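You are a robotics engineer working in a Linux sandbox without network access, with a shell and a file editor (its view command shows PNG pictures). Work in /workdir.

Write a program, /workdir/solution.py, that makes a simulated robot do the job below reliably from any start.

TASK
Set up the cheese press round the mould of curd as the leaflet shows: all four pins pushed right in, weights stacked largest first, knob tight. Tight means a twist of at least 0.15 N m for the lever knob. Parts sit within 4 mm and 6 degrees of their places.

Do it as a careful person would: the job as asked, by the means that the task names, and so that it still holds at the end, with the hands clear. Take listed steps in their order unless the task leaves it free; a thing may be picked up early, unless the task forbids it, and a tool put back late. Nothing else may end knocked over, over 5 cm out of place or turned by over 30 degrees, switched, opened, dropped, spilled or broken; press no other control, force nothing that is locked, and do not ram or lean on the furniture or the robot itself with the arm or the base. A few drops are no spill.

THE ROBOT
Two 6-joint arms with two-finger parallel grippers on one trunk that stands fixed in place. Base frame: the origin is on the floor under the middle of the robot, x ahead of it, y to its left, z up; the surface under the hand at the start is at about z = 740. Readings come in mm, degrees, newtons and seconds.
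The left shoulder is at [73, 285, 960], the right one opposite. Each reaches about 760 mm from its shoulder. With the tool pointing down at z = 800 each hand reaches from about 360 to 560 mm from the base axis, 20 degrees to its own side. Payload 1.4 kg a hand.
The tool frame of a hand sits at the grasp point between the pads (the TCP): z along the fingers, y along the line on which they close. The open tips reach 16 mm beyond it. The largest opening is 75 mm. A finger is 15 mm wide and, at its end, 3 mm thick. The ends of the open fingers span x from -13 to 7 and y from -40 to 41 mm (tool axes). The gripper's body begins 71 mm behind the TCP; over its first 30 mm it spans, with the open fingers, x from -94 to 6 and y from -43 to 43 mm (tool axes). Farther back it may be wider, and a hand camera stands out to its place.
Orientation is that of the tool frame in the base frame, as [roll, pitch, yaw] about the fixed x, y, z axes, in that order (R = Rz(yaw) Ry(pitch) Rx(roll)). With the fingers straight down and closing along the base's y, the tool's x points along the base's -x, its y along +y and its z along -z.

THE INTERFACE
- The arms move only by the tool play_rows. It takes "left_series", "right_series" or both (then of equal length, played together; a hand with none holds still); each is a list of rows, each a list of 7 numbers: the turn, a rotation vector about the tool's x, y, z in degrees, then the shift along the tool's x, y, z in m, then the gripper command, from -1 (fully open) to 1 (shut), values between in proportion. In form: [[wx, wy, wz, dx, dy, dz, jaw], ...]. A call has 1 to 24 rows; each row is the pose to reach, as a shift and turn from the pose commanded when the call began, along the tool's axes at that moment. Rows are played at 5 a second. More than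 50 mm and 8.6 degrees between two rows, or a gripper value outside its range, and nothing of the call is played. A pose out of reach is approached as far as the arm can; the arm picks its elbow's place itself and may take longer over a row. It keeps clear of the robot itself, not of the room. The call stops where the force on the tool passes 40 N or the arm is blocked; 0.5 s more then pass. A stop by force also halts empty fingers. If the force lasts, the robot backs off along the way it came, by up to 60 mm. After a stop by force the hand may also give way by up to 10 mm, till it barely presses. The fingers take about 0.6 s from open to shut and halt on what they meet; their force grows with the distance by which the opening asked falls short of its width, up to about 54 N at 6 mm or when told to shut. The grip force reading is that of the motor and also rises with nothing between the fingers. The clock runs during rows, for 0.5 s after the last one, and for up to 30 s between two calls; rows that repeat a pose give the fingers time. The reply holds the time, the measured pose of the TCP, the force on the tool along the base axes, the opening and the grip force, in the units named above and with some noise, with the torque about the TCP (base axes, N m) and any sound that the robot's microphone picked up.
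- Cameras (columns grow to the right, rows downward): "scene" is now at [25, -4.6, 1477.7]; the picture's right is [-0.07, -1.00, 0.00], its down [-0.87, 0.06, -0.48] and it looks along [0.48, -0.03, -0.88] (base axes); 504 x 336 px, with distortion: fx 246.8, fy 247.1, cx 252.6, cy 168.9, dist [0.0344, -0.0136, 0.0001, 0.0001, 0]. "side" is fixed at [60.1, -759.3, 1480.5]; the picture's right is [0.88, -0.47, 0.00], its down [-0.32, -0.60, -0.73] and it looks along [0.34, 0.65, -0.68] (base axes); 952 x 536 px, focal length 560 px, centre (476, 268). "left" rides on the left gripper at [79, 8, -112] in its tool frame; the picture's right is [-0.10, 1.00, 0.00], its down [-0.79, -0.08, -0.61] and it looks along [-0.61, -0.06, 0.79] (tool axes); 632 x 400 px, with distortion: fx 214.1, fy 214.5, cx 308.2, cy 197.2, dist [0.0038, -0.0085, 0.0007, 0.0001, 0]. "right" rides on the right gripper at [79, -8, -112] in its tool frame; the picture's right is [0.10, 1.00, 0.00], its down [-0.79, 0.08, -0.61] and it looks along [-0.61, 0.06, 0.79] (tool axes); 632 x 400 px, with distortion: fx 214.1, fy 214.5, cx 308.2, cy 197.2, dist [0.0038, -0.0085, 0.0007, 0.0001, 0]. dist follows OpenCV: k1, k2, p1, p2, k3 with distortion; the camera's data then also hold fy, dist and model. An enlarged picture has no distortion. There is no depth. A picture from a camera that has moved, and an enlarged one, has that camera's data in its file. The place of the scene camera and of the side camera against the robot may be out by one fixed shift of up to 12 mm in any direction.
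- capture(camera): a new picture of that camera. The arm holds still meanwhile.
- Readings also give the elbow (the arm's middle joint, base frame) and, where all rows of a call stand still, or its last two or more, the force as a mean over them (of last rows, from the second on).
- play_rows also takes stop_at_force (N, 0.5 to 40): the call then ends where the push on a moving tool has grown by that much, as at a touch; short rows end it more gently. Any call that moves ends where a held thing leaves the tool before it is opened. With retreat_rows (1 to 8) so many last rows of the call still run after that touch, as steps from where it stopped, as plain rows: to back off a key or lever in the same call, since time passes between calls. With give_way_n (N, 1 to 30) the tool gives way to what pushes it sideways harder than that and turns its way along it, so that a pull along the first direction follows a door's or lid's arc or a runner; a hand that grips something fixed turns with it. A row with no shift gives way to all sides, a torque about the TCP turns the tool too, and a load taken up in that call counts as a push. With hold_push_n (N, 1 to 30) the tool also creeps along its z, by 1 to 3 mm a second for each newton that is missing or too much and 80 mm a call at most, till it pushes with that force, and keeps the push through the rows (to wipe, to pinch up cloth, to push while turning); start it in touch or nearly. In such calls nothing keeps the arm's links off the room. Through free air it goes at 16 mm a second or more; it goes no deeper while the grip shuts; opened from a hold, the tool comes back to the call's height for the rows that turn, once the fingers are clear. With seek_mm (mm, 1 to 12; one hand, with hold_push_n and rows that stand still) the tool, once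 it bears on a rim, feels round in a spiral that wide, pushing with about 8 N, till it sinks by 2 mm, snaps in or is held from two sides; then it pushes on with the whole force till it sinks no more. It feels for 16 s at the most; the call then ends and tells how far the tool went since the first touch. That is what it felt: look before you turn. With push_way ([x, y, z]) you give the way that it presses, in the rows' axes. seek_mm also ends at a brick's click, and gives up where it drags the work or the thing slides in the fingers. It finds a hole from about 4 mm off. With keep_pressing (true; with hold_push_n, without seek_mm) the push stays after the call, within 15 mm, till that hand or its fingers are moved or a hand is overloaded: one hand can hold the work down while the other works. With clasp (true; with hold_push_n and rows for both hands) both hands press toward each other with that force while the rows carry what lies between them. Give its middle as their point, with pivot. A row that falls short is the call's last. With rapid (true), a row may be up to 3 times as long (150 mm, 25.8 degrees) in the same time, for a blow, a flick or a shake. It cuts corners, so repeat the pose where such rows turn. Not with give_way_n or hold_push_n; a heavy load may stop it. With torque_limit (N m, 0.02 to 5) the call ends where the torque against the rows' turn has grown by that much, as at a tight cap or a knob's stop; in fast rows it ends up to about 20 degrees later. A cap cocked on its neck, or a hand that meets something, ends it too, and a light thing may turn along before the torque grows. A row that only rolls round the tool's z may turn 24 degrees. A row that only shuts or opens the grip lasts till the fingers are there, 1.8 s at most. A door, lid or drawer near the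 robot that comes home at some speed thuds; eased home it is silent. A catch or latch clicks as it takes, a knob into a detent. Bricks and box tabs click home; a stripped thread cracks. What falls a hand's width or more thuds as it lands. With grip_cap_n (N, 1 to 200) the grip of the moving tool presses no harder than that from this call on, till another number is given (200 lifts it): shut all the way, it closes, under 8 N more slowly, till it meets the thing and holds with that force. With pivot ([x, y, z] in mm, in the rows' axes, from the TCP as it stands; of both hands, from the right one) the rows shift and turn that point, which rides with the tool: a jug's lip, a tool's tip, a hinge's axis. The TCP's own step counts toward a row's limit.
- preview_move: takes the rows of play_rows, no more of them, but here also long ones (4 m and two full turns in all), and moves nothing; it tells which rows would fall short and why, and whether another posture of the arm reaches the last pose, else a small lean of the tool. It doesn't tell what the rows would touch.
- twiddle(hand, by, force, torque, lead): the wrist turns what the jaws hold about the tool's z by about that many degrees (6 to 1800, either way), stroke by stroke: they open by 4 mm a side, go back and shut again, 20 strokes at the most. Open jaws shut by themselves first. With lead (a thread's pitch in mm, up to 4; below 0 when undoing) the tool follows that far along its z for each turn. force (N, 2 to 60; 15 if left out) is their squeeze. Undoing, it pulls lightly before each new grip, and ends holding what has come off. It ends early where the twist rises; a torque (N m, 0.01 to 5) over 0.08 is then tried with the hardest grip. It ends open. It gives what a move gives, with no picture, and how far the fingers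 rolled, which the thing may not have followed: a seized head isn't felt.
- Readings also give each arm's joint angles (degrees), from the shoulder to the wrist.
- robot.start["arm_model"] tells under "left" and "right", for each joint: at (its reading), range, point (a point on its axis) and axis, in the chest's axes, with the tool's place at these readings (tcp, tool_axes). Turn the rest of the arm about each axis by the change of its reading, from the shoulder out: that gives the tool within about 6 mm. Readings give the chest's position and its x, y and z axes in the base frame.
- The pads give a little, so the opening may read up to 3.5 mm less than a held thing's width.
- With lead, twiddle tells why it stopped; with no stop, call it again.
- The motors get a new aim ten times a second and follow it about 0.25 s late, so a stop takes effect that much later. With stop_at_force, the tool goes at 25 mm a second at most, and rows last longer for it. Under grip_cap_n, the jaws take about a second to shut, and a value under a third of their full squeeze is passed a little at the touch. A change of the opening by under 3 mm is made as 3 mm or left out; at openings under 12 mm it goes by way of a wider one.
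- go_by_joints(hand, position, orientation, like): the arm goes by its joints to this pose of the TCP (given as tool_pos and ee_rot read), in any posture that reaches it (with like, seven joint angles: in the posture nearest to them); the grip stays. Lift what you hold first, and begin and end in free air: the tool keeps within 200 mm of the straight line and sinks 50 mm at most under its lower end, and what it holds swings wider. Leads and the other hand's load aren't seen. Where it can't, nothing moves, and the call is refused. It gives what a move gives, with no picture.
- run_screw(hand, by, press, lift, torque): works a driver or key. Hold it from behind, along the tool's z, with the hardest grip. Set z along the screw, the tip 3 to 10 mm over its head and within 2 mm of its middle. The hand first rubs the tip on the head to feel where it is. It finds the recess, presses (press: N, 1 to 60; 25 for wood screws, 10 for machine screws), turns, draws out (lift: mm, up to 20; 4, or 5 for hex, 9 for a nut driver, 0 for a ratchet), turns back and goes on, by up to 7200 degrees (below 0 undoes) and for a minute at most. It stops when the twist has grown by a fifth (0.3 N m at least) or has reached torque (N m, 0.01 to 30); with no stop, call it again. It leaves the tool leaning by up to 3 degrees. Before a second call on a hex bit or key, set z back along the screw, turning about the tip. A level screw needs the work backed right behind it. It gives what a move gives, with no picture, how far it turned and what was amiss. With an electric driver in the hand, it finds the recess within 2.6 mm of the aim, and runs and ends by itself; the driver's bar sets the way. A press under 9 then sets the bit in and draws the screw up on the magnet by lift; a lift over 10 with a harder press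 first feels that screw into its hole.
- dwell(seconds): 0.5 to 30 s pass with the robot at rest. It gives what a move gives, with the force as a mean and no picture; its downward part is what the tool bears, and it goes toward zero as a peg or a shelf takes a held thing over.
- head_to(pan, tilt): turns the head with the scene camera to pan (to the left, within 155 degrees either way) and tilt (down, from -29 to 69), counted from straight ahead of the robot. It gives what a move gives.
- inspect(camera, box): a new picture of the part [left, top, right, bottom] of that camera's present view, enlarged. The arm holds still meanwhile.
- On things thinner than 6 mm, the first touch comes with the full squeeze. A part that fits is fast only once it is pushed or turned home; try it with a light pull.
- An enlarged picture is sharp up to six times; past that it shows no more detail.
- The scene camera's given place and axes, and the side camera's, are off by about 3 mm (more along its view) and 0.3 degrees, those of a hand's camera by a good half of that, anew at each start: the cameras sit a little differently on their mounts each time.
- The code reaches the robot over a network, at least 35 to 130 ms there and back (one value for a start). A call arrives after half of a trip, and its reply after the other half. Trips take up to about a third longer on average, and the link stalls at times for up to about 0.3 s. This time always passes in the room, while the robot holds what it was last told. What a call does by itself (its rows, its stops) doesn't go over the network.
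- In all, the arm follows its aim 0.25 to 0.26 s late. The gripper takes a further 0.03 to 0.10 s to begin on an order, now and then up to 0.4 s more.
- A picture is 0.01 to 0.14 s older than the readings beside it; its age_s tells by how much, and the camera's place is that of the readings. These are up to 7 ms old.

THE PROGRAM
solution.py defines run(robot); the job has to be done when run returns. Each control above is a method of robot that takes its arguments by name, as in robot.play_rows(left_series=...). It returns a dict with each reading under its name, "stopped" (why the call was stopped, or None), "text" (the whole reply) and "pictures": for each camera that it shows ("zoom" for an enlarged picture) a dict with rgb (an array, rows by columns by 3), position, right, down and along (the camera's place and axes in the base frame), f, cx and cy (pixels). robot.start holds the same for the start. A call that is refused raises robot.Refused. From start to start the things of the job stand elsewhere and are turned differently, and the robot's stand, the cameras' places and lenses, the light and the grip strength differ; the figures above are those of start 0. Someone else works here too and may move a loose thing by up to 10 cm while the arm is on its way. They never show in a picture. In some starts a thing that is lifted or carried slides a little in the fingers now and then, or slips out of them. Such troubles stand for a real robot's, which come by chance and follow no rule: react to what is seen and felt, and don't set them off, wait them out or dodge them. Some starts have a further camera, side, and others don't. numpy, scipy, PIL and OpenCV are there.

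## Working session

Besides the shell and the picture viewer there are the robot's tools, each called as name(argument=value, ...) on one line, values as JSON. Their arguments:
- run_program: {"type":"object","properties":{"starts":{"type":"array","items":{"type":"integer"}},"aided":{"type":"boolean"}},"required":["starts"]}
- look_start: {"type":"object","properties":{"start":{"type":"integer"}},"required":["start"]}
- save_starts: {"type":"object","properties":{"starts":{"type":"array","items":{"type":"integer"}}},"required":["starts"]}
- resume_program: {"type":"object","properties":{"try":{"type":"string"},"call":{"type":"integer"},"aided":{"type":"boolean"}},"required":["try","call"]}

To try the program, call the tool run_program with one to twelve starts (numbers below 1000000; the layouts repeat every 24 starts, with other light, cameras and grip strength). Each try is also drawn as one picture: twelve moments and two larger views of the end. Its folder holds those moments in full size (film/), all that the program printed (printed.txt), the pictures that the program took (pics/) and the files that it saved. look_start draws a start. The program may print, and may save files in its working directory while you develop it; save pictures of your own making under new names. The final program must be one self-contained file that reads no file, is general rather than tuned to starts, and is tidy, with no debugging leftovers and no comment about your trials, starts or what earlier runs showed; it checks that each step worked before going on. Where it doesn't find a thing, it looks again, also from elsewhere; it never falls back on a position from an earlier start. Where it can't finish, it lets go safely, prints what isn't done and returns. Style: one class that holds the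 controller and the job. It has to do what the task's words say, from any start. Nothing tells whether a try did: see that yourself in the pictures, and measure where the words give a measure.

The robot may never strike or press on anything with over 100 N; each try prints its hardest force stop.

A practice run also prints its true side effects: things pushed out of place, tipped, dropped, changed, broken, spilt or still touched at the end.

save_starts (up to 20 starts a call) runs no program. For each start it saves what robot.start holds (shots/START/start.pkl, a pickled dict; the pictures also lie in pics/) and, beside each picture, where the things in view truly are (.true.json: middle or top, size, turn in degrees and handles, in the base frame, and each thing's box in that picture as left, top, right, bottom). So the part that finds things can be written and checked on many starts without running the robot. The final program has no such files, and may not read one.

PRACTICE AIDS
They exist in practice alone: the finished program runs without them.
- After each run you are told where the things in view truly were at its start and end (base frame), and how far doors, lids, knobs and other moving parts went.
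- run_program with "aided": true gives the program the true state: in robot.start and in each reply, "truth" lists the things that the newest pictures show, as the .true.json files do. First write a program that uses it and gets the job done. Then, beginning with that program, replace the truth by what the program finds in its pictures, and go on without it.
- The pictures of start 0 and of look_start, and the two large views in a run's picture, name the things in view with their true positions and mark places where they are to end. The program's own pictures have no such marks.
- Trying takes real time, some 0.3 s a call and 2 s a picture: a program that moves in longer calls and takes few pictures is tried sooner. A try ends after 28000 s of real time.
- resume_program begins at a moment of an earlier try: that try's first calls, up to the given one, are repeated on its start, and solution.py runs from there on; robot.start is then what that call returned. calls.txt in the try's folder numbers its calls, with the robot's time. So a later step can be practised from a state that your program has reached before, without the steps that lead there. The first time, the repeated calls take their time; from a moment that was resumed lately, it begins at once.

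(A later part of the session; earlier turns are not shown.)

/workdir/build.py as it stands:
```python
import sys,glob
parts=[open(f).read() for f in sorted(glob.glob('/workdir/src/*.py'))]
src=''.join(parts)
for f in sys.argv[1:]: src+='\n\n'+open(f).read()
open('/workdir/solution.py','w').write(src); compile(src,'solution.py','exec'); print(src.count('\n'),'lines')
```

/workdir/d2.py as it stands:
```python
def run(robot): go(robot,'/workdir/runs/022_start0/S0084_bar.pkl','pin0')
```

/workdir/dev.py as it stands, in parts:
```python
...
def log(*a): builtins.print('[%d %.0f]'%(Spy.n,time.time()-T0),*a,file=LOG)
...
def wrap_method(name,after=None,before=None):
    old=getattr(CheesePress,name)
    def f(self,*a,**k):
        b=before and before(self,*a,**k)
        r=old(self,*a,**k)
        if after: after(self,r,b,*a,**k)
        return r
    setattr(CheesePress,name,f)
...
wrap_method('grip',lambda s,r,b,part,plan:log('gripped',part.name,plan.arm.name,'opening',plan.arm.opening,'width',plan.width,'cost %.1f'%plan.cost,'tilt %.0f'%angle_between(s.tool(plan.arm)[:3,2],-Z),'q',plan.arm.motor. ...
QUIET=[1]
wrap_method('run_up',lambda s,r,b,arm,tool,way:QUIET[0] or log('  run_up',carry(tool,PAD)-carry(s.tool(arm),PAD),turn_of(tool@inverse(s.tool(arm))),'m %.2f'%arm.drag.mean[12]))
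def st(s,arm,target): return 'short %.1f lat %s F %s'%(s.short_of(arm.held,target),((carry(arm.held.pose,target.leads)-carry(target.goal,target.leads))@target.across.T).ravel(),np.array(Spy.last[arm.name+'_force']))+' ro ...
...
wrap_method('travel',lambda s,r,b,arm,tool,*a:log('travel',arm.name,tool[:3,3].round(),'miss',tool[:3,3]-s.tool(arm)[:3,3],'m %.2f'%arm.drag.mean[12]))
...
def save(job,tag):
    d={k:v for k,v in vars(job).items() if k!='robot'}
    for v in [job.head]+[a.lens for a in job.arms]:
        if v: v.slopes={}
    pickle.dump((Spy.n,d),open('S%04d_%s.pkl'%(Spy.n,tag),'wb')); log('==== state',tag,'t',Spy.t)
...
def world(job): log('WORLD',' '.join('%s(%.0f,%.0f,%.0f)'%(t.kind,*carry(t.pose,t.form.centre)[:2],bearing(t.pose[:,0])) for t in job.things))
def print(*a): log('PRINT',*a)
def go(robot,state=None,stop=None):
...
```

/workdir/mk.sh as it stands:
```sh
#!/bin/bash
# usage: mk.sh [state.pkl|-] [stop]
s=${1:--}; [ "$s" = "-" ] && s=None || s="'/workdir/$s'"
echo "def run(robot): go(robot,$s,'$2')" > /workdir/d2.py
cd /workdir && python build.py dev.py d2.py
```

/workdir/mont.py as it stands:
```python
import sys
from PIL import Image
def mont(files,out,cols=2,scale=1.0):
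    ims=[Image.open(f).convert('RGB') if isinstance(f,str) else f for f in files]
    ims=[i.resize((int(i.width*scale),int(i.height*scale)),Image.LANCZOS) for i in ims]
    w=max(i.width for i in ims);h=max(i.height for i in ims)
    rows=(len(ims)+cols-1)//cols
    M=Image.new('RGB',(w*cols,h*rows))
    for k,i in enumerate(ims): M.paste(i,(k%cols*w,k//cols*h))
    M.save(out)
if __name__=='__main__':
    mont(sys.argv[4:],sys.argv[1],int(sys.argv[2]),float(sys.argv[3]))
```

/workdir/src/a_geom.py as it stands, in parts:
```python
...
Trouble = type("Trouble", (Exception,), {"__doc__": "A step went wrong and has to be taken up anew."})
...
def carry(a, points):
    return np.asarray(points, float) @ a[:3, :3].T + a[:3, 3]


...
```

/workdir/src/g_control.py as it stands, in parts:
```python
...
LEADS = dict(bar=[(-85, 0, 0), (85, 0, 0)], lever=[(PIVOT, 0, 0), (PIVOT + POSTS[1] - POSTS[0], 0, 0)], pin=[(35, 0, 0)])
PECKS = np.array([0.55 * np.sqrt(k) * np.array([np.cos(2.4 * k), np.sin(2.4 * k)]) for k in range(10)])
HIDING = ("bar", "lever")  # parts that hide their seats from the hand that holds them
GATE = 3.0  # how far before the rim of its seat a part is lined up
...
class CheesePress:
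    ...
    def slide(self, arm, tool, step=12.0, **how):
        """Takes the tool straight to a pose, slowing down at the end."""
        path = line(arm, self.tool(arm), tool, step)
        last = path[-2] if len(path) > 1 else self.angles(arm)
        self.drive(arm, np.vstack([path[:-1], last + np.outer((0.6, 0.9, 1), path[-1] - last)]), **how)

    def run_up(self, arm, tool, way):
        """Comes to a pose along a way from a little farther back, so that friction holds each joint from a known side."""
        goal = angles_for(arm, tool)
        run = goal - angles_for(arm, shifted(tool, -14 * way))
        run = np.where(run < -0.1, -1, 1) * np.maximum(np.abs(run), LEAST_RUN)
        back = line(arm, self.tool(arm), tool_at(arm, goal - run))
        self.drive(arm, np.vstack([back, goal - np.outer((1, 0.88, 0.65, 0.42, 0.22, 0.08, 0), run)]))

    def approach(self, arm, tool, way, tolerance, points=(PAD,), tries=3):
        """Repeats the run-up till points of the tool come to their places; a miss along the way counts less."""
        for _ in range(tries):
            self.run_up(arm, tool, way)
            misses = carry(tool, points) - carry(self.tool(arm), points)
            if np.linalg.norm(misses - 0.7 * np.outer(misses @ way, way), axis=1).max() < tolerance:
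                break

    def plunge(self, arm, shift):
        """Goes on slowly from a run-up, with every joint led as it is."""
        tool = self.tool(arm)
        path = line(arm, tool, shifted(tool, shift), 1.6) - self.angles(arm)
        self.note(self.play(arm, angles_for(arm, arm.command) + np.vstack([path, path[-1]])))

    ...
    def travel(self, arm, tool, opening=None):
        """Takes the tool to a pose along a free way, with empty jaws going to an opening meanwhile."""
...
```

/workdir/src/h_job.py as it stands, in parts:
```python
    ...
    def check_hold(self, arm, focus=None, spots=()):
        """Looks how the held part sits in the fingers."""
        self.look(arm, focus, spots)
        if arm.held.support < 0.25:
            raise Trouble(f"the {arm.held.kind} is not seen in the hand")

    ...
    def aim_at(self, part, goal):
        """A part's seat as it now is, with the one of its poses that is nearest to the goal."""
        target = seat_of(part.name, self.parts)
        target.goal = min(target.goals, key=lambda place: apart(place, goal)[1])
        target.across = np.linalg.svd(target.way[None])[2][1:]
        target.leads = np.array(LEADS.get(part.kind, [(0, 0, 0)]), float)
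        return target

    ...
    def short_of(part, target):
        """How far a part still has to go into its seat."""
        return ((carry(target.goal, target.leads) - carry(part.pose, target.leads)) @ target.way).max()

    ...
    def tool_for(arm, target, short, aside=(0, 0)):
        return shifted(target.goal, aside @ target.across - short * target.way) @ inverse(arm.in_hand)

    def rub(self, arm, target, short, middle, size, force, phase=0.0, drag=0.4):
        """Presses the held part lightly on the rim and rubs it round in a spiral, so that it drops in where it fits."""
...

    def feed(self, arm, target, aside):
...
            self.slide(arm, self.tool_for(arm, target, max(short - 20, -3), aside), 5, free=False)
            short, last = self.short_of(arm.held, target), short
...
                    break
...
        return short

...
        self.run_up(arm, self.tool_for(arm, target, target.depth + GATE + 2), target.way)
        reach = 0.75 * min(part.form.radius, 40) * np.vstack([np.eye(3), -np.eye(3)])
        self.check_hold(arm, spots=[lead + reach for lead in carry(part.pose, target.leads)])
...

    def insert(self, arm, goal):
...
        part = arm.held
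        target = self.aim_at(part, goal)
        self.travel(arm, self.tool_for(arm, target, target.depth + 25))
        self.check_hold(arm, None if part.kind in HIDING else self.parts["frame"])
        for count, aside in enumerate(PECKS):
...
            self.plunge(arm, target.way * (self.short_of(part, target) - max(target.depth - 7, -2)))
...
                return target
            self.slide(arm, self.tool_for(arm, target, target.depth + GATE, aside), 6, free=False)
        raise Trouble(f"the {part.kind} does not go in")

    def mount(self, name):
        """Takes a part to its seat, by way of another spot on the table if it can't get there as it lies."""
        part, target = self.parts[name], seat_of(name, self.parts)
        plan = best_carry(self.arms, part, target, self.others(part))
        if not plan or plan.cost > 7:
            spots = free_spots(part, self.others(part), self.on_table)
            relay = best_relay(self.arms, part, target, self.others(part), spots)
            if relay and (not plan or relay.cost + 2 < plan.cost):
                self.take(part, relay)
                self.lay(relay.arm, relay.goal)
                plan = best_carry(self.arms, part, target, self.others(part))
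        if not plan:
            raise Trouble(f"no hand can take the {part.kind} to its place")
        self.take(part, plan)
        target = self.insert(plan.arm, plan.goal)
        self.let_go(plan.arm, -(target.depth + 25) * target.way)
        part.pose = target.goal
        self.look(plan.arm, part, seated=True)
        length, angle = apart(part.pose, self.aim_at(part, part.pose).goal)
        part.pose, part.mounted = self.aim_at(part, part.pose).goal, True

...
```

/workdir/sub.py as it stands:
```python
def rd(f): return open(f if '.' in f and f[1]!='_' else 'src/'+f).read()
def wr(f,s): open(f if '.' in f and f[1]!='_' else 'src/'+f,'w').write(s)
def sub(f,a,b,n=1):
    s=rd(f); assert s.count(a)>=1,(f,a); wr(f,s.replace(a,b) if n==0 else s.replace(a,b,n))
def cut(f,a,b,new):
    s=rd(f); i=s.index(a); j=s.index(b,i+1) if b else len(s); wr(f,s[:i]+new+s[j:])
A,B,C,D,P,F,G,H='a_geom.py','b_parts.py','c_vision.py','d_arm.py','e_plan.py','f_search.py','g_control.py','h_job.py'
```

```bash
cd /workdir && cat src/c_vision.py src/f_search.py
```

```text
# --------------------------------------------------------------------------------------------- vision

FEATURES = np.array([[0.25, 0.25, 0.25], [0.7, 0.0, -0.7], [-0.5, 1.0, -0.5]])


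def contrast_table():
    """For each pair of colours, the way in which the features must change from one to the other, if known."""
    values = np.array(list(COLOURS.values()), float)
    change = values[None] - values[:, None]
    dark = np.arange(len(values)) == COLOUR["black"]
    change[..., 0] *= np.where(dark[None] | dark[:, None], 1.0, 0.15)
    return np.where(np.linalg.norm(change, axis=-1, keepdims=True) > 0.3, unit(change), 0.0)


CONTRAST = contrast_table()


def make_view(picture):
    rgb = picture["rgb"].astype(np.float32)
    axes = Rotation.from_matrix(np.c_[picture["right"], picture["down"], picture["along"]]).as_matrix()
    return Record(pose=pose(picture["position"], axes), rgb=rgb, size=np.array(rgb.shape[1::-1]), slopes={},
                  focal=np.array([picture["f"], picture.get("fy", picture["f"])]),
                  middle=np.array([picture["cx"], picture["cy"]]) - 0.5, bend=picture.get("dist", np.zeros(5)))


def project(view, points):
    """Pixels and depths of points."""
    local = carry(inverse(view.pose), points)
    flat = np.clip(local[..., :2] / np.maximum(local[..., 2:], 1.0), -2, 2)
    square = np.minimum((flat ** 2).sum(-1, keepdims=True), 3.4)
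    flat = flat * (1 + view.bend[0] * square + view.bend[1] * square ** 2) \
        + 2 * flat * (flat @ view.bend[[3, 2]])[..., None] + square * view.bend[[3, 2]]
    return flat * view.focal + view.middle, local[..., 2]


def zoom_box(view, points, least):
    """The part of a view that shows the points, no smaller than a share of it."""
    pixels = project(view, points)[0]
    low, high = pixels.min(0), pixels.max(0)
    half = view.size / 2 * np.clip(((high - low + 16) / view.size).max(), least, 1)
    middle = np.clip((low + high) / 2, half, view.size - half)
    return [int(value) for value in np.r_[middle - half, middle + half]]


def slopes(view, blur):
    """The picture's slopes along its columns and rows, in features and relative to its brightness."""
    if blur not in view.slopes:
        smooth = cv2.GaussianBlur(view.rgb, (0, 0), blur)
        level = cv2.GaussianBlur(view.rgb.mean(2), (0, 0), 2.5 * blur)[..., None] + 25
        features = smooth @ FEATURES.T.astype(np.float32)
        view.slopes[blur] = [cv2.Sobel(features, cv2.CV_32F, *way) * (blur + 0.5) * 0.3 / level
                             for way in ((1, 0), (0, 1))]
    return view.slopes[blur]


def response(view, edges, pixels, blur):
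    """How strongly the picture shows each edge at each of its pixels (edges by trials by 2)."""
    grid = pixels.astype(np.float32)
    across, down = [cv2.remap(image, grid, None, cv2.INTER_LINEAR) for image in slopes(view, blur)]
    change = across * edges.normal[:, None, :1] + down * edges.normal[:, None, 1:]
    along = down * edges.normal[:, None, :1] - across * edges.normal[:, None, 1:]
    known = edges.contrast.any(1)[:, None]
    strength = np.where(known, (change * edges.contrast[:, None]).sum(2), 0.7 * np.linalg.norm(change, axis=2))
    return np.maximum(strength - 0.5 * np.linalg.norm(along, axis=2), 0)


def visible_edges(view, things, screens, gap=3.0):
    """Points on the things' edges that the view should show, about gap pixels apart."""
    eye, rows = view.pose[:3, 3], []
    for index, thing in enumerate(things):
        sharp, own, tangents = outline(thing.form, carry(inverse(thing.pose), eye))
        points, ways = carry(thing.pose, sharp), tangents @ thing.pose[:3, :3].T
        pixels, depth = project(view, points)
        length = np.linalg.norm(project(view, points + ways * thing.form.spacing)[0] - pixels, axis=1)
        keep = (depth > 20) & (pixels > 3).all(1) & (pixels < view.size - 4).all(1)
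        keep &= (np.arange(len(own)) * 0.618 % 1 < length / gap) & (length * depth > 0.2 * view.focal[0])
        rows.append(np.c_[own, tangents, points, ways, depth, np.full(len(own), index)][keep])
    rows = np.vstack(rows)
    sight = rows[:, 6:9] - eye
    span = np.linalg.norm(sight, axis=1)
    aside = unit(np.cross(sight, rows[:, 9:12])) * (1.2 * rows[:, 12:13] / view.focal[0])
    reach, colour = cast([*things, *screens], eye, unit(np.vstack([sight, sight - aside, sight + aside])))
    reach, colour = reach.reshape(3, -1), colour.reshape(3, -1)
    keep = (reach[0] > span - 1.5 - 2.5 * np.sqrt(np.linalg.norm(aside, axis=1))) & (reach.min(0) > span - 15)
    edges = Record(own=rows[keep, :3], tangent=rows[keep, 3:6], owner=rows[keep, 13].astype(int),
                   contrast=CONTRAST[colour[1, keep], colour[2, keep]])
    place_edges(view, things, edges)
    return edges


def place_edges(view, things, edges):
    poses = np.array([thing.pose for thing in things])[edges.owner]
    edges.point = np.einsum("nij,nj->ni", poses[:, :3, :3], edges.own) + poses[:, :3, 3]
    ways = np.einsum("nij,nj->ni", poses[:, :3, :3], edges.tangent)
    edges.pixel, edges.depth = project(view, edges.point)
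    along = unit(project(view, edges.point + 0.3 * ways)[0] - edges.pixel)
    edges.normal = np.c_[-along[:, 1], along[:, 0]]


def freedom(members, centre, turns, shifts, axes=np.eye(3)):
    """Lets things or views move together; turns and shifts say how far that is likely, about or along each axis."""
    spread = np.diag(np.r_[np.broadcast_to(turns, 3), np.broadcast_to(shifts, 3)].astype(float))
    return Record(members=members, centre=np.array(centre, float),
                  modes=np.kron(np.eye(2), axes) @ spread[:, spread.any(0)])


def pixel_rates(view, things, edges, freedoms):
    """How the edges' pixels move with each mode of each freedom (edges by 2 by modes)."""
    local = carry(inverse(view.pose), edges.point)
    lens = np.zeros((len(local), 2, 3))
    lens[:, 0, 0], lens[:, 1, 1], lens[:, :, 2] = 1, 1, -local[:, :2] / local[:, 2:]
    lens = lens * (view.focal / local[:, 2:])[..., None] @ view.pose[:3, :3].T
    blocks = []
    for free in freedoms:
        moves = np.array([any(item is member for member in free.members) for item in [*things, view]], float)
        arm = (edges.point - free.centre)[:, None]
        motion = np.cross(np.radians(free.modes[:3].T)[None], arm) + free.modes[3:].T
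        blocks.append(lens @ motion.transpose(0, 2, 1) * (moves[edges.owner] - moves[-1])[:, None, None])
    return np.concatenate(blocks, axis=2)


def apply_step(freedoms, step):
    for free in freedoms:
        twist, step = free.modes @ step[:free.modes.shape[1]], step[free.modes.shape[1]:]
        motion = shifted(about(free.centre, twist[:3]), twist[3:])
        for member in free.members:
            member.pose = motion @ member.pose


def rough_step(view, things, screens, freedoms):
    """The move within the freedoms that lays the edges best on the picture, by ever narrower random trials."""
    edges = visible_edges(view, things, screens, gap=6.0)
    size = sum(free.modes.shape[1] for free in freedoms)
    keep = pixel_rates(view, things, edges, freedoms).any((1, 2))
    if keep.sum() < 8:
        return np.zeros(size)
    keep &= np.arange(len(keep)) * 0.382 % 1 < 260 / keep.sum()
    edges = Record(**{name: values[keep] for name, values in vars(edges).items()})
    rates = pixel_rates(view, things, edges, freedoms).astype(np.float32)
    power, ways = np.linalg.eigh(np.einsum("nai,naj->ij", rates, rates) / len(rates))
    rng, trials = np.random.default_rng(0), np.zeros((1, size))
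    for blur, count, reach in ((3.0, 1500, np.inf), (3.0, 500, 4.0), (1.5, 500, 2.5), (1.5, 400, 1.2)):
        spread = ways * np.minimum(reach / np.sqrt(np.maximum(power, 1e-9)), 1.2 if reach == np.inf else 0.5)
        fresh = trials[rng.integers(len(trials), size=count)] + rng.normal(size=(count, size)) @ spread.T
        trials = np.vstack([trials, fresh])
        strength = response(view, edges, edges.pixel[:, None] + (rates @ trials.T).transpose(0, 2, 1), blur)
        score = (strength / (strength + 0.1)).mean(0) - 0.002 * (trials ** 2).sum(1)
        trials = trials[np.argsort(-score)[:12]]
    return trials[0]


def edge_peaks(view, edges, width):
    """The four likeliest places of each edge along its normal, with their weights."""
    offsets = np.arange(-width, width + 0.1, 0.5)
    strength = response(view, edges, edges.pixel[:, None] + offsets[:, None] * edges.normal[:, None], 0.7)
    before, here, after = strength[:, :-2], strength[:, 1:-1], strength[:, 2:]
    weight = np.where((here > before) & (here >= after) & (here > 0.02), here ** 2 / (here ** 2 + 0.005), 0)
    place = offsets[1:-1] + 0.25 * (after - before) / np.maximum(2 * here - before - after, 1e-6)
    best = np.argsort(-weight, axis=1)[:, :4]
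    return np.take_along_axis(place, best, 1), np.take_along_axis(weight, best, 1)


def fit(views, things, freedoms, screens=(), rough=0, widths=(8, 4, 2.5)):
    """Moves things and views within their freedoms till the edges lie on the pictures.

    The first few freedoms, as many as rough says, are searched widely one by one before all are refined together.
    Gives each thing the number of its edge points in view and the share of them that the pictures bear out,
    and returns the covariance of the modes.
    """
    size = sum(free.modes.shape[1] for free in freedoms)
    total, firmness = np.zeros(size), np.eye(size)
    for free, first in zip(freedoms[:rough], np.cumsum([0] + [free.modes.shape[1] for free in freedoms])):
        step = rough_step(views[0], things, screens, [free])
        apply_step([free], step)
        total[first:first + len(step)] = step
    for width in widths:
        seen = [(view, visible_edges(view, things, screens)) for view in views]
        seen = [(view, edges) for view, edges in seen if len(edges.owner)]
        if not seen:
            for thing in things:
                thing.seen, thing.support = 0, 0.0
            return firmness
        rates = np.vstack([np.einsum("na,nai->ni", edges.normal, pixel_rates(view, things, edges, freedoms))
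                           for view, edges in seen])
        place, weight = map(np.vstack, zip(*[edge_peaks(view, edges, width) for view, edges in seen]))
        step = np.zeros(size)
        for spread in np.geomspace(width / 2, max(width / 6, 0.6), 10):
            miss = place - (rates @ step)[:, None]
            share = weight * np.exp(-0.5 * (miss / spread) ** 2)
            share /= (share.sum(1, keepdims=True) + 0.15) * 4 * spread ** 2
            firmness = rates.T @ (rates * share.sum(1, keepdims=True)) + np.eye(size)
            step += np.linalg.solve(firmness, rates.T @ (share * miss).sum(1) - total - step)
        apply_step(freedoms, step)
        total += step
    owner = np.concatenate([edges.owner for _, edges in seen])
    borne = (weight * (np.abs(place - (rates @ step)[:, None]) < 1.0)).max(1)
    for index, thing in enumerate(things):
        thing.seen = int((owner == index).sum())
        thing.support = borne[owner == index].sum() / max(thing.seen, 1)
    return np.linalg.inv(firmness)


# ------------------------------------------------------------------------------------------ searching

WORK_AREA, CELL = np.array([(130, -830), (900, 830)]), 3.0


def in_view(view, points, margin=0):
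    pixels, depth = project(view, points)
    return (depth > 20) & (pixels > margin).all(-1) & (pixels < view.size - 1 - margin).all(-1)


def within(lines, points, margin):
    return (points[..., :2] @ lines[:, :2].T + lines[:, 2]).max(-1) < -margin


def grid(area, height):
    xs, ys = np.meshgrid(*[np.arange(low, high, CELL) for low, high in area.T], indexing="ij")
    return np.stack([xs, ys, 0 * xs + TABLE + height], -1)


def colour_shares(view):
    """For each pixel, how well it goes with each colour."""
    if not hasattr(view, "shares"):
        features = np.log(cv2.GaussianBlur(view.rgb, (0, 0), 0.7) + 10) @ FEATURES.T.astype(np.float32)
        points = grid(np.array([(250, -600), (650, 600)]), 0)[::4, ::4]
        columns, rows = project(view, points[in_view(view, points)])[0].astype(int).T
        samples = features[rows, columns]
        blue = samples[(samples[:, 1] < -0.1) & (samples[:, 0] > 3.2)]
        features -= np.median(blue, 0) if len(blue) > 50 else (3.76, -0.26, 0)
        view.shares = []
        for mean in np.array(list(COLOURS.values()), np.float32):
            spread = np.float32([0.27, 0.075, 0.03]) + np.abs(mean) * np.float32([0, 0.12, 0.2])
            seen, hue = features / spread, mean[1:] / spread[1:]
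            depth = np.clip(seen[..., 1:] @ hue / (hue @ hue + 1e-6), 0.9, 1.6 if abs(mean[2]) > 0.3 else 1.15)
            miss = (seen[..., 0] - mean[0] / spread[0]) ** 2 + ((seen[..., 1:] - depth[..., None] * hue) ** 2).sum(-1)
            share = np.exp(-0.25 * miss)
            view.shares.append(share ** 2 / (share + view.shares[0] + 1e-3) if view.shares else share)
    return view.shares


def covered(view, things):
    """The pixels that the things take up."""
    mask = np.zeros(view.size[::-1], np.uint8)
    for thing in things:
        for piece in thing.form.pieces:
            corners = piece.corners if piece.planes is not None else carry(piece.frame, [
                (piece.radius * np.cos(a), piece.radius * np.sin(a), z) for a in np.arange(16) * np.pi / 8 for z in piece.span])
            pixels, depth = project(view, carry(thing.pose, corners))
            if depth.min() > 5:
                cv2.fillConvexPoly(mask, cv2.convexHull(pixels.round().astype(np.int32)), 1)
    return cv2.dilate(mask, np.ones((3, 3))) > 0


def plan_view(views, masks, area, height, colour):
    """A colour's share over a level plane; later views go over earlier ones, and hidden places count little."""
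    points, unknown = grid(area, height), 0.6 if colour == COLOUR["table"] else 0.1
    result = np.full(points.shape[:2], unknown / 2, np.float32)
    for view, mask in zip(views, masks):
        shares = np.where(mask, np.float32(unknown), colour_shares(view)[colour])
        found = cv2.remap(shares, project(view, points)[0].astype(np.float32), None, cv2.INTER_LINEAR)
        result = np.where(in_view(view, points), found, result)
    return result


def template(form, lie):
    """Points over a shape as it lies and round it: their places, the shape's height there, colours and weights."""
    spacing = np.clip(form.radius / 16, 2.5, 12)
    xs = np.arange(-2 * form.radius - 14, 2 * form.radius + 14, spacing)
    points = np.stack(np.meshgrid(xs, xs, 0), -1).reshape(-1, 3)
    rays = unit(points - Z * 7500)
    reach, colours = cast([Record(form=form, pose=lie)], Z * (TABLE + 7500), rays)
    inside = reach < 1e4
    away, nearest = distance_transform_edt(~inside.reshape(len(xs), -1), spacing, return_indices=True)
    heights = (7500 + reach * rays[:, 2])[(nearest[0] * len(xs) + nearest[1]).ravel()]
    points[:, 2] = np.where(heights > 100, heights.round(-2), (heights / 6).round() * 6)
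    rows = []
    for chosen, weight in ((inside, 0.6), ((away > 3) & (away < 6 + spacing), 0.4)):
        chosen = np.random.default_rng(0).permutation(np.flatnonzero(chosen))[:60]
        rows.append(np.c_[points[chosen], colours[chosen], np.full(len(chosen), weight / len(chosen))])
    return np.vstack(rows)


def likely_places(views, form, lie, yaws, known, table, area, count):
    """The poses at which a shape goes best with the pictures' colours, with their scores."""
    rows, masks, layers = template(form, lie), [covered(view, known) for view in views], {}
    pad = int(np.hypot(rows[:, 0], rows[:, 1]).max() / CELL) + 2
    size = np.array(grid(area, 0).shape[:2])
    wider = np.array([area[0] - pad * CELL, area[0] + (size + pad) * CELL])
    allowed = within(table, grid(wider, 0), -10)
    for colour in np.unique(rows[:, 3]):
        low = plan_view(views, masks, wider, 0, int(colour))
        for height in np.unique(rows[rows[:, 3] == colour, 2]):
            high = plan_view(views, masks, wider, height, int(colour))
            layers[height, colour] = np.maximum(low, high) if colour == COLOUR["table"] else np.sqrt(low * high) * allowed
    best, turned = np.zeros(size, np.float32), np.zeros(size)
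    for yaw in yaws:
        score = np.zeros(size, np.float32)
        cells = (rows[:, :3] @ turn(Z * yaw)[:2].T / CELL).round().astype(int) + pad
        for (i, j), (height, colour, weight) in zip(cells, rows[:, 2:]):
            score += np.float32(weight) * layers[height, colour][i:i + size[0], j:j + size[1]]
        turned[score > best] = yaw
        best = np.maximum(best, score)
    found = []
    for _ in range(count):
        i, j = np.unravel_index(best.argmax(), size)
        found.append((best[i, j], upright(np.r_[area[0] + CELL * np.array([i, j]), 0], turned[i, j]) @ lie))
        cv2.circle(best, (int(j), int(i)), int(max(form.radius / 8, 14) / CELL), 0, -1)
    return found


def search(views, kind, known, table, area=WORK_AREA):
    """Looks for a thing on the table among the known ones; gives its likeliest pose and how sure that is."""
    form, best = SHAPES[kind], Record(score=0, pose=None)
    yaws = [0] if kind in ROUND else range(-30, 31, 3) if kind == "leaflet" else range(0, 360, 5 if form.radius > 60 else 15)
    places = likely_places(views, form, resting(kind, (0, 0), 0), yaws, known, table, area, 5)
    for share, place in places:
        if share < 0.75 * places[0][0] or best.score > share + 0.6:
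            break
        for yaw in dict(knob=(0, 30), frame=(0, 180), lever=(0, 180)).get(kind, (0,)):
            thing = Record(form=form, pose=place @ upright((0, 0, 0), yaw))
            points = carry(thing.pose, list(itertools.product(*zip(form.low, form.high))))
            view = max(views, key=lambda v: (in_view(v, points).sum(), v.focal[0]))
            turns = 0 if kind in ROUND and kind != "knob" else min(500 / form.radius, 10)
            fit([view], [thing], [freedom([thing], thing.pose[:3, 3], (0, 0, turns), (5, 5, 0))], known, 1, (4, 2.5))
            score = share + thing.support * min(thing.seen / 15, 1)
            if score > best.score:
                best = Record(score=score, pose=thing.pose, share=share)
    return best


def table_outline(views):
    """The lines that bound the part of the table that the pictures show."""
    masks = [np.zeros(view.size[::-1], bool) for view in views]
    blue = (plan_view(views, masks, WORK_AREA, 0, COLOUR["table"]) > 0.5).astype(np.uint8)
    _, labels, stats, _ = cv2.connectedComponentsWithStats(cv2.morphologyEx(blue, cv2.MORPH_OPEN, np.ones((5, 5))))
    large = 1 + np.flatnonzero(stats[1:, cv2.CC_STAT_AREA] > 2000)
    return ConvexHull(WORK_AREA[0] + CELL * np.argwhere(np.isin(labels, large))).equations


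def strangers(views, known, table):
    """Tall obstacles over the large patches of the table that neither show its colour nor are explained."""
    points, masks = grid(WORK_AREA, 0), [covered(view, known) for view in views]
    odd = (plan_view(views, masks, WORK_AREA, 0, COLOUR["table"]) < 0.02) & within(table, points, 10)
    count, labels = cv2.connectedComponents(cv2.morphologyEx(odd.astype(np.uint8), cv2.MORPH_OPEN, np.ones((9, 9))))
    patches = [points[labels == k] for k in range(1, count) if (labels == k).sum() * CELL ** 2 > 2500]
    rims = [cv2.boxPoints(cv2.minAreaRect(patch[:, :2].astype(np.float32))).round() for patch in patches]
    return [Record(kind="stranger", pose=pose(), form=shape(
        [hull([(*corner, z) for corner in rim for z in (TABLE, TABLE + 280)])], spacing=500)) for rim in rims]
```

View /workdir/start0/pics/000_scene.png

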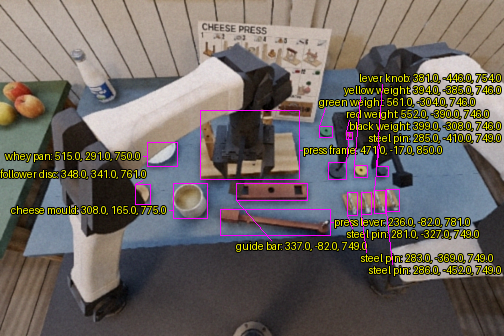

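```bash
cd /workdir && cat > e.py <<'EOF'
from sub import *
cut(H,"    def feed(self","    def mount(self",'''    def feed(self, arm, target, aside):
        """Takes the held part on into its seat, wriggling it where it sticks; gives how far it is short then."""
        short, wriggles = self.short_of(arm.held, target), 0
        while short > 0:
            self.slide(arm, self.tool_for(arm, target, max(short - 20, -3), aside), 5, free=False)
            short, last = self.short_of(arm.held, target), short
            if last - short < 2.5:
                if short < 1.5 or wriggles == 3:
                    break
                wriggles += 1
                self.rub(arm, target, short - 3, aside, 1.5 + 0.7 * wriggles, 1.5 + 0.5 * wriggles, 2.0 * wriggles)
                short = self.short_of(arm.held, target)
        return short

    def line_up(self, arm, goal):
        """Holds the part just before its seat and looks closely at both."""
        part, target = arm.held, self.aim_at(arm.held, goal)
        self.run_up(arm, self.tool_for(arm, target, target.depth + GATE + 2), target.way)
        reach = 0.75 * min(part.form.radius, 40) * np.vstack([np.eye(3), -np.eye(3)])
        self.check_hold(arm, spots=[lead + reach for lead in carry(part.pose, target.leads)])
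        return self.aim_at(part, goal)

    def insert(self, arm, goal):
        """Takes the held part to its seat and into it, feeling round about where it meets the rim."""
        part = arm.held
        target = self.aim_at(part, goal)
        self.travel(arm, self.tool_for(arm, target, target.depth + 25))
        self.check_hold(arm, None if part.kind in HIDING else self.parts["frame"])
        for count, aside in enumerate(PECKS):
            target = self.line_up(arm, goal)
            inside = max(target.depth - 4, 1.5)
            self.approach(arm, self.tool_for(arm, target, target.depth + GATE, aside), target.way, 0.7,
                          carry(arm.in_hand, target.leads), 2)
            self.plunge(arm, target.way * (self.short_of(part, target) - max(target.depth - 7, -2)))
            for phase in (0, np.pi):
                if self.short_of(part, target) > inside:
                    self.rub(arm, target, target.depth - 1, aside, 2.5 + 0.2 * count, 2.0, phase + count)
            if self.short_of(part, target) < inside and self.feed(arm, target, aside) < 2.5:
                return target
            self.slide(arm, self.tool_for(arm, target, target.depth + GATE, aside), 6, free=False)
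        raise Trouble(f"the {part.kind} does not go in")

''')
sub(G,"for k in range(24)])","for k in range(10)])")
sub('dev.py',"def save(job","wrap_method('rub',lambda s,r,b,arm,target,*a:log('   rubbed',st(s,arm,target)),lambda s,arm,target,*a:log('   stuck',st(s,arm,target)))\ndef save(job")
sub('dev.py',"QUIET=[0]","QUIET=[1]")
EOF
python e.py && ./mk.sh runs/022_start0/S0084_bar.pkl pin0 && cat lib.py | head -40; cat t14.py
```

```text
1755 lines
import glob,pickle,sys,os,json
for _f in ('a_geom','b_parts','c_vision','d_arm','e_plan','f_search'): exec(open('/workdir/src/%s.py'%_f).read())
from PIL import Image
from mont import mont
np.set_printoptions(precision=2,suppress=True,linewidth=200)
def draw(view,things,screens=(),k=2,crop=None,gap=2.5):
    im=cv2.resize(np.clip(view.rgb,0,255).astype(np.uint8),None,fx=k,fy=k,interpolation=cv2.INTER_CUBIC)
    e=visible_edges(view,things,screens,gap=gap)
    for p,c in zip(e.pixel,e.contrast):
        q=np.round((p+.5)*k-.5).astype(int); im[q[1]:q[1]+1+(k>2),q[0]:q[0]+1+(k>2)]=(0,255,0) if c.any() else (255,0,255)
    if crop is not None: im=im[int(crop[1]*k):int(crop[3]*k),int(crop[0]*k):int(crop[2]*k)]
    return Image.fromarray(im)
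NAMES={'press frame':'frame','whey pan':'pan','cheese mould':'mould','follower disc':'follower','guide bar':'bar','plunger rod':'plunger','press lever':'lever','steel pin':'pin','black weight':'black','red weight':'red','green weight':'green','yellow weight':'yellow','lever knob':'knob'}
def truth(s):
    T={}
    for f in sorted(glob.glob(f'/workdir/shots/{s%24}/pics/*.true.json')):
        for t in json.load(open(f))['things']: T[(t['name'],tuple(t['centre']))]=t
    return list(T.values())
def true_things(T):
    out=[]
    for t in T:
        n=NAMES[t['name']];c=np.array(t['centre'])
        out.append(Record(name=n,kind=n,form=SHAPES[n],pose=upright(c,t['yaw']+90) if n=='pin' else upright([c[0],c[1],740],t['yaw'])))
    pins=[t for t in out if t.name=='pin']
    if len(pins)==4: out.append(Record(name='rack',kind='rack',form=SHAPES['rack'],pose=pose(np.mean([p.pose[:3,3] for p in pins],0)*[1,1,0]+Z*740,pins[0].pose[:3,:3])))
    return out
def read_pose(r,h): return pose(r[h+'_tool_pos'],Rotation.from_euler('xyz',r[h+'_ee_rot'],degrees=True).as_matrix())
def wire(im,view,thing,k=1,col=(0,255,0)):
    im=np.array(im)
    for pc in thing.form.pieces:
        px=(project(view,carry(thing.pose,pc.corners))[0]+.5)*k-.5
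        cv2.polylines(im,[(cv2.convexHull(px.astype(np.float32))*16).astype(np.int32)],True,col,1,cv2.LINE_AA,4)
    return Image.fromarray(im)
def ray(v,px):
    f=(np.array(px,float)-v.middle)/v.focal
    g=f.copy()
    for _ in range(5):
        s=g@g; g=f/(1+v.bend[0]*s+v.bend[1]*s*s)
    return unit(v.pose[:3,:3]@np.r_[g,1])
def onplane(v,px,z=740):
from lib import *
import time
st=pickle.load(open('shots/0/start.pkl','rb'))
arms=[make_arm(h,st['arm_model'][h],np.array(st['chest position'])) for h in('left','right')]
on_table=lambda p:(p[...,0]>255)&(p[...,0]<650)&(abs(p[...,1])<640)
for s in map(int,sys.argv[1:]):
    t0=time.time(); parts,fx=true_world(s); out=[]
    oth=lambda *l:[t for t in [*parts.values(),*fx] if not any(t is o for o in l)]
    fr=parts['frame']; S=best_stand(arms,fr,oth(fr))
    out.append('stand %d,%d,%d c%.1f'%(*S.pose[:2,3],bearing(S.pose[:,0]),S.cost))
    show=lambda n,p,P:'%s:%s%d/%.1f'%(n,p.arm.name[0].upper(),round(tilt_of(P@p.grasp)),p.cost) if p else n+':NONE'
    for b in S.blocking:
        if b.kind in('rack','pin'): out.append('BLOCK '+b.kind); continue
        ghost=copy_at(fr,S.pose); spots=free_spots(b,oth(b)+[copy_at(fr,w) for w in S.way[::3]]+[ghost],on_table)
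        tg=seat_of(b.name,{**parts,'frame':ghost}) if b.name in('bar','lever') else None
        p=best_relay(arms,b,tg,oth(b),spots,oth(b,fr)+[ghost]); out.append(show('>'+b.name,p,b.pose))
        if p: b.pose=p.goal; out[-1]+='@%d,%d'%tuple(p.goal[:2,3])
    for _ in range(5):
        if apart(fr.pose,S.pose)[0]<10 and apart(fr.pose,S.pose)[1]<4: break
        p=best_haul(arms,fr,S.pose,oth(fr)); out.append(show('haul',p,fr.pose))
        if not p: break
        fr.pose=p.places[-1]; out[-1]+='(%s,%d)'%('A' if p.grasp[0,3]<-30 else 'B',bearing(fr.pose[:,0]))
    fr.pose=S.pose
    for n in ORDER:
        b=parts[n]; tg=seat_of(n,parts); p=best_carry(arms,b,tg,oth(b))
        if not p or p.cost>7:
            r=best_relay(arms,b,tg,oth(b),free_spots(b,oth(b),on_table))
            if r and (not p or r.cost+2<p.cost):
                out.append(show('>'+n,r,b.pose)); b.pose=r.goal; p=best_carry(arms,b,tg,oth(b))
        out.append(show(n[:4],p,b.pose)); b.pose=p.goal if p else tg.goals[0]
    print(s,' '.join(out),'%.0fs'%(time.time()-t0),flush=True)
```

resume_program(try="022_start0", call=84, aided=true)

```text
start 0: the program ran to its end; ended at 234 s after 29 calls; force stops 0; side effects: none; picture: runs/025_start0/film.png
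truly, at the start (base frame, mm): press frame middle [471.0, -17.0, 850.0], turned -89.0 degrees; whey pan middle [515.0, 291.0, 750.0], turned -121.0 degrees; cheese mould middle [308.0, 165.0, 775.0], turned 63.0 degrees; follower disc middle [348.0, 341.0, 761.0], turned 83.0 degrees; guide bar middle [337.0, -82.0, 749.0], turned -93.0 degrees; plunger rod middle [274.0, 372.0, 777.0], turned -44.0 degrees; press lever middle [236.0, -82.0, 781.0], turned -100.0 degrees; steel pin middle [281.0, -327.0, 749.0], turned -88.0 degrees; steel pin middle [283.0, -369.0, 749.0], turned -88.0 degrees; steel pin middle [285.0, -410.0, 749.0], turned -88.0 degrees; steel pin middle [286.0, -452.0, 749.0], turned -88.0 degrees; black weight middle [399.0, -308.0, 746.0], turned -76.0 degrees; red weight middle [552.0, -390.0, 746.0], turned -73.0 degrees; green weight middle [561.0, -304.0, 746.0], turned -122.0 degrees; yellow weight middle [394.0, -385.0, 746.0], turned -98.0 degrees; lever knob middle [381.0, -446.0, 754.0], turned -92.0 degrees
truly, at the end (base frame, mm): press frame middle [471.0, -17.0, 850.0], turned -89.0 degrees; whey pan middle [470.0, 13.0, 780.0], turned -151.0 degrees; cheese mould middle [470.0, 13.0, 809.0], turned 48.0 degrees; follower disc middle [470.0, 13.0, 835.0], turned 144.0 degrees; guide bar middle [470.0, 13.0, 884.0], turned -89.0 degrees; plunger rod middle [274.0, 372.0, 777.0], turned -44.0 degrees; press lever middle [236.0, -82.0, 781.0], turned -100.0 degrees; steel pin middle [281.0, -327.0, 749.0], turned -88.0 degrees; steel pin middle [283.0, -369.0, 749.0], turned -88.0 degrees; steel pin middle [285.0, -410.0, 749.0], turned -88.0 degrees; steel pin middle [286.0, -452.0, 749.0], turned -88.0 degrees; black weight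 middle [399.0, -308.0, 746.0], turned -76.0 degrees; red weight middle [552.0, -390.0, 746.0], turned -73.0 degrees; green weight middle [561.0, -304.0, 746.0], turned -122.0 degrees; yellow weight middle [394.0, -385.0, 746.0], turned -98.0 degrees; lever knob middle [381.0, -446.0, 754.0], turned -92.0 degrees
```

```bash
cd /workdir && cat runs/025_start0/log.txt | cut -c1-260; sed -n 40,80p lib.py
```

```text
[84 34] ==== state bar t 177.0
[85 41] travel left [328. -76. 819.] miss [ 1.5 -2.2  2.3] m 0.00
[86 44] look l hand [ 1.6  2.5 -3.4] [ 0.7 -0.4 -0. ] focus [-1.2  0.3  0. ] [0.  0.  0.2] fram:397/0.72 leve:305/0.77 bar:248/0.92 pan:129/0.41 moul:95/0.45
[88 50] look l hand [ 0.6  0.5 -0.4] [ 0.2 -0.2  0.1] focus [-0.2 -0.2  0. ] [0.  0.  0.1] fram:311/0.65 leve:309/0.80 bar:323/0.80 pan:146/0.37
[90 57] gripped bar left opening 49.0 width 50 cost 3.6 tilt 40 q [-48.  39.  96.  10. -27.  32.]
[92 64] look l hand [2.1 0.9 0.2] [ 0.2 -0.4  0.1] held [ 0.  -1.5  0.5] [ 0.4  0.2 -0.2] fram:406/0.70 leve:300/0.80 bar:378/0.75 pan:115/0.43 moul:83/0.66
[93 75] travel left [ 461.   19. 1010.] miss [ 1.5  2.2 -1.6] m 0.11
[94 78] look l hand [-0.5  0.7  0.7] [ 0.  -0.   0.1] held [-0.   0.2  0.1] [-0.1 -0.1  0.1] leve:161/0.85 bar:377/0.73
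[99 91] look l hand [-1.1 -1.1  1. ] [ 0.1 -0.5 -0.1] held [-0.8  0.8 -0.1] [-0.3 -0.2  0.1] fram:710/0.73 bar:1720/0.69 pan:142/0.56 moul:250/0.87 foll:170/0.75
[101 106]    gate short 89.4 lat [ 0.5 -0.8  0.5 -0.2] F [ 9.7 -4.8  3.2] rot [-0.1 -0.   0.2]
[102 111]    plunged depth 86.0 short 86.3 lat [ 0.8 -1.   0.7 -0.4] F [ 7.8 -3.5  3.4] rot [-0.5 -0.7  0.2]
[102 111]    stuck short 86.3 lat [ 0.8 -1.   0.7 -0.4] F [ 7.8 -3.5  3.4] rot [-0.5 -0.7  0.2]
[103 126]    rubbed short 85.2 lat [-0.6 -0.8 -0.6  0.4] F [-10.7   5.7  -3.3] rot [ 0.3 -0.   0.4]
[103 126]    stuck short 85.2 lat [-0.6 -0.8 -0.6  0.4] F [-10.7   5.7  -3.3] rot [ 0.3 -0.   0.4]
[104 140]    rubbed short 75.6 lat [1.1 0.3 1.1 0.1] F [10.9 -6.   1.6] rot [ 0.8  0.9 -0.1]
[109 163]  fed short 0.5 lat [-1.3  0.  -1.3  0.2] F [-4.4  1.1  3.1] rot [-0.3  0.   0.1]
[113 176] look l hand [ 0.6 -0.   0.5] [ 0.2 -0.3  0.1] focus [-0.6 -1.  -0.6] [-0.  -0.2  0.1] TRUE [([471.0, -17.0, 850.0], 0), ([470.0, 13.0, 884.0], 0)] fram:218/0.78 leve:169/0.88 bar:127/0.84
[113 176] ==== state pin0 t 234.4
def onplane(v,px,z=740):
    r=ray(v,px); e=v.pose[:3,3]; return e+r*(z-e[2])/r[2]
def sideview(s,cam='side'):
    d=pickle.load(open(f'/workdir/shots/{s}/start.pkl','rb'))
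    v=make_view(d['pictures'][cam]); th=true_things(truth(s))
    fit([v],th,[freedom([v],v.pose[:3,3],.4,8)],rough=True); return v
ORDER = ("pan", "mould", "follower", "bar", "pin0", "pin1", "plunger", "lever", "pin2", "pin3", *WEIGHTS, "knob")
def true_world(s):
    T=true_things(truth(s)); parts={}; fx=[Record(kind='robot',form=SHAPES['robot'],pose=pose())]; k=0
    for t in T:
        t.mounted=False
        if t.kind=='rack': fx.append(t)
        elif t.kind=='pin': t.name='pin%d'%k; parts[t.name]=t; k+=1
        else: parts[t.name]=t
    return parts,fx
def tilt_of(T): return np.degrees(np.arctan2(-T[2,0],-T[2,2]))
```

```bash
cd /workdir && sed -i "s/^def print(\*a): log('PRINT',\*a)/def print(*a): log('PRINT',*a)\nlog('wall',time.strftime('%H:%M:%S'),'cpus',os.cpu_count(),os.getcwd())/" dev.py && ./mk.sh - pan
```

```text
1756 lines
```

run_program(starts=[1,6,10], aided=true)

```text
start 1: the program ran to its end; ended at 81 s after 18 calls; force stops 0; side effects: cheese guide is still touched; picture: runs/026_start1/film.png
truly, at the start (base frame, mm): press frame middle [493.0, -56.0, 850.0], turned 86.0 degrees; whey pan middle [483.0, 217.0, 750.0], turned 10.0 degrees; cheese mould middle [333.0, 168.0, 775.0], turned -112.0 degrees; follower disc middle [319.0, 375.0, 761.0], turned -13.0 degrees; guide bar middle [338.0, -52.0, 749.0], turned -88.0 degrees; plunger rod middle [237.0, 245.0, 777.0], turned 42.0 degrees; press lever middle [235.0, 44.0, 781.0], turned 89.0 degrees; steel pin middle [308.0, -216.0, 749.0], turned -117.0 degrees; steel pin middle [289.0, -253.0, 749.0], turned -117.0 degrees; steel pin middle [270.0, -289.0, 749.0], turned -117.0 degrees; steel pin middle [251.0, -327.0, 749.0], turned -117.0 degrees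; black weight middle [419.0, -297.0, 746.0], turned -173.0 degrees; red weight middle [694.0, -384.0, 746.0], turned -97.0 degrees; green weight middle [529.0, -312.0, 746.0], turned -35.0 degrees; yellow weight middle [459.0, -416.0, 746.0], turned -107.0 degrees; lever knob middle [542.0, -440.0, 754.0], turned -27.0 degrees
truly, at the end (base frame, mm): press frame middle [493.0, -56.0, 850.0], turned 86.0 degrees; whey pan middle [483.0, 217.0, 750.0], turned 10.0 degrees; cheese mould middle [333.0, 168.0, 775.0], turned -112.0 degrees; follower disc middle [319.0, 375.0, 761.0], turned -13.0 degrees; guide bar middle [368.0, 4.0, 800.0], turned -90.0 degrees; plunger rod middle [237.0, 245.0, 777.0], turned 42.0 degrees; press lever middle [235.0, 44.0, 781.0], turned 89.0 degrees; steel pin middle [308.0, -216.0, 749.0], turned -117.0 degrees; steel pin middle [289.0, -253.0, 749.0], turned -117.0 degrees; steel pin middle [270.0, -289.0, 749.0], turned -117.0 degrees; steel pin middle [251.0, -327.0, 749.0], turned -117.0 degrees; black weight middle [419.0, -297.0, 746.0], turned -173.0 degrees; red weight middle [694.0, -384.0, 746.0], turned -97.0 degrees; green weight middle [529.0, -312.0, 746.0], turned -35.0 degrees; yellow weight middle [459.0, -416.0, 746.0], turned -107.0 degrees; lever knob middle [542.0, -440.0, 754.0], turned -27.0 degrees

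start 6: the program ran to its end; ended at 60 s after 16 calls; force stops 0; side effects: cheese lever is still touched; picture: runs/026_start6/film.png
truly, at the start (base frame, mm): press frame middle [533.0, -59.0, 850.0], turned 79.0 degrees; whey pan middle [648.0, 238.0, 750.0], turned -179.0 degrees; cheese mould middle [448.0, 181.0, 775.0], turned 81.0 degrees; follower disc middle [576.0, 372.0, 761.0], turned 48.0 degrees; guide bar middle [360.0, -140.0, 749.0], turned -84.0 degrees; plunger rod middle [348.0, 338.0, 777.0], turned -155.0 degrees; press lever middle [279.0, -77.0, 781.0], turned -89.0 degrees; steel pin middle [354.0, -309.0, 749.0], turned -95.0 degrees; steel pin middle [350.0, -351.0, 749.0], turned -95.0 degrees; steel pin middle [346.0, -392.0, 749.0], turned -95.0 degrees; steel pin middle [343.0, -434.0, 749.0], turned -95.0 degrees; black weight middle [441.0, -317.0, 746.0], turned -18.0 degrees; red weight middle [627.0, -372.0, 746.0], turned -27.0 degrees; green weight middle [554.0, -316.0, 746.0], turned -5.0 degrees; yellow weight middle [511.0, -442.0, 746.0], turned -66.0 degrees; lever knob middle [526.0, -652.0, 754.0], turned 110.0 degrees
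truly, at the end (base frame, mm): press frame middle [533.0, -59.0, 850.0], turned 79.0 degrees; whey pan middle [648.0, 238.0, 750.0], turned -179.0 degrees; cheese mould middle [448.0, 181.0, 775.0], turned 81.0 degrees; follower disc middle [576.0, 372.0, 761.0], turned 48.0 degrees; guide bar middle [360.0, -140.0, 749.0], turned -84.0 degrees; plunger rod middle [348.0, 338.0, 777.0], turned -155.0 degrees; press lever middle [281.0, -75.0, 839.0], turned -89.0 degrees; steel pin middle [354.0, -309.0, 749.0], turned -95.0 degrees; steel pin middle [350.0, -351.0, 749.0], turned -95.0 degrees; steel pin middle [346.0, -392.0, 749.0], turned -95.0 degrees; steel pin middle [343.0, -434.0, 749.0], turned -95.0 degrees; black weight middle [441.0, -317.0, 746.0], turned -18.0 degrees; red weight middle [627.0, -372.0, 746.0], turned -27.0 degrees; green weight middle [554.0, -316.0, 746.0], turned -5.0 degrees; yellow weight middle [511.0, -442.0, 746.0], turned -66.0 degrees; lever knob middle [526.0, -652.0, 754.0], turned 110.0 degrees

start 10: the program ran to its end; ended at 58 s after 16 calls; force stops 0; side effects: cheese guide is still touched; picture: runs/026_start10/film.png
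truly, at the start (base frame, mm): press frame middle [446.0, 223.0, 850.0], turned -90.0 degrees; whey pan middle [546.0, 474.0, 750.0], turned 170.0 degrees; cheese mould middle [359.0, 508.0, 775.0], turned -120.0 degrees; follower disc middle [373.0, 722.0, 761.0], turned -26.0 degrees; guide bar middle [325.0, 260.0, 749.0], turned -90.0 degrees; plunger rod middle [601.0, 669.0, 777.0], turned 107.0 degrees; press lever middle [242.0, 281.0, 781.0], turned -83.0 degrees; steel pin middle [310.0, 42.0, 749.0], turned -86.0 degrees; steel pin middle [313.0, 0.0, 749.0], turned -86.0 degrees; steel pin middle [316.0, -41.0, 749.0], turned -86.0 degrees; steel pin middle [319.0, -83.0, 749.0], turned -86.0 degrees; black weight middle [439.0, -29.0, 746.0], turned -74.0 degrees; red weight middle [593.0, -44.0, 746.0], turned -88.0 degrees; green weight middle [588.0, 52.0, 746.0], turned 97.0 degrees; yellow weight middle [447.0, -132.0, 746.0], turned 166.0 degrees; lever knob middle [606.0, -203.0, 754.0], turned -97.0 degrees
truly, at the end (base frame, mm): press frame middle [446.0, 223.0, 850.0], turned -90.0 degrees; whey pan middle [546.0, 474.0, 750.0], turned 170.0 degrees; cheese mould middle [359.0, 508.0, 775.0], turned -120.0 degrees; follower disc middle [373.0, 722.0, 761.0], turned -26.0 degrees; guide bar middle [324.0, 260.0, 807.0], turned -90.0 degrees; plunger rod middle [601.0, 669.0, 777.0], turned 107.0 degrees; press lever middle [242.0, 281.0, 781.0], turned -83.0 degrees; steel pin middle [310.0, 42.0, 749.0], turned -86.0 degrees; steel pin middle [313.0, 0.0, 749.0], turned -86.0 degrees; steel pin middle [316.0, -41.0, 749.0], turned -86.0 degrees; steel pin middle [319.0, -83.0, 749.0], turned -86.0 degrees; black weight middle [439.0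, -29.0, 746.0], turned -74.0 degrees; red weight middle [593.0, -44.0, 746.0], turned -88.0 degrees; green weight middle [588.0, 52.0, 746.0], turned 97.0 degrees; yellow weight middle [447.0, -132.0, 746.0], turned 166.0 degrees; lever knob middle [606.0, -203.0, 754.0], turned -97.0 degrees
```

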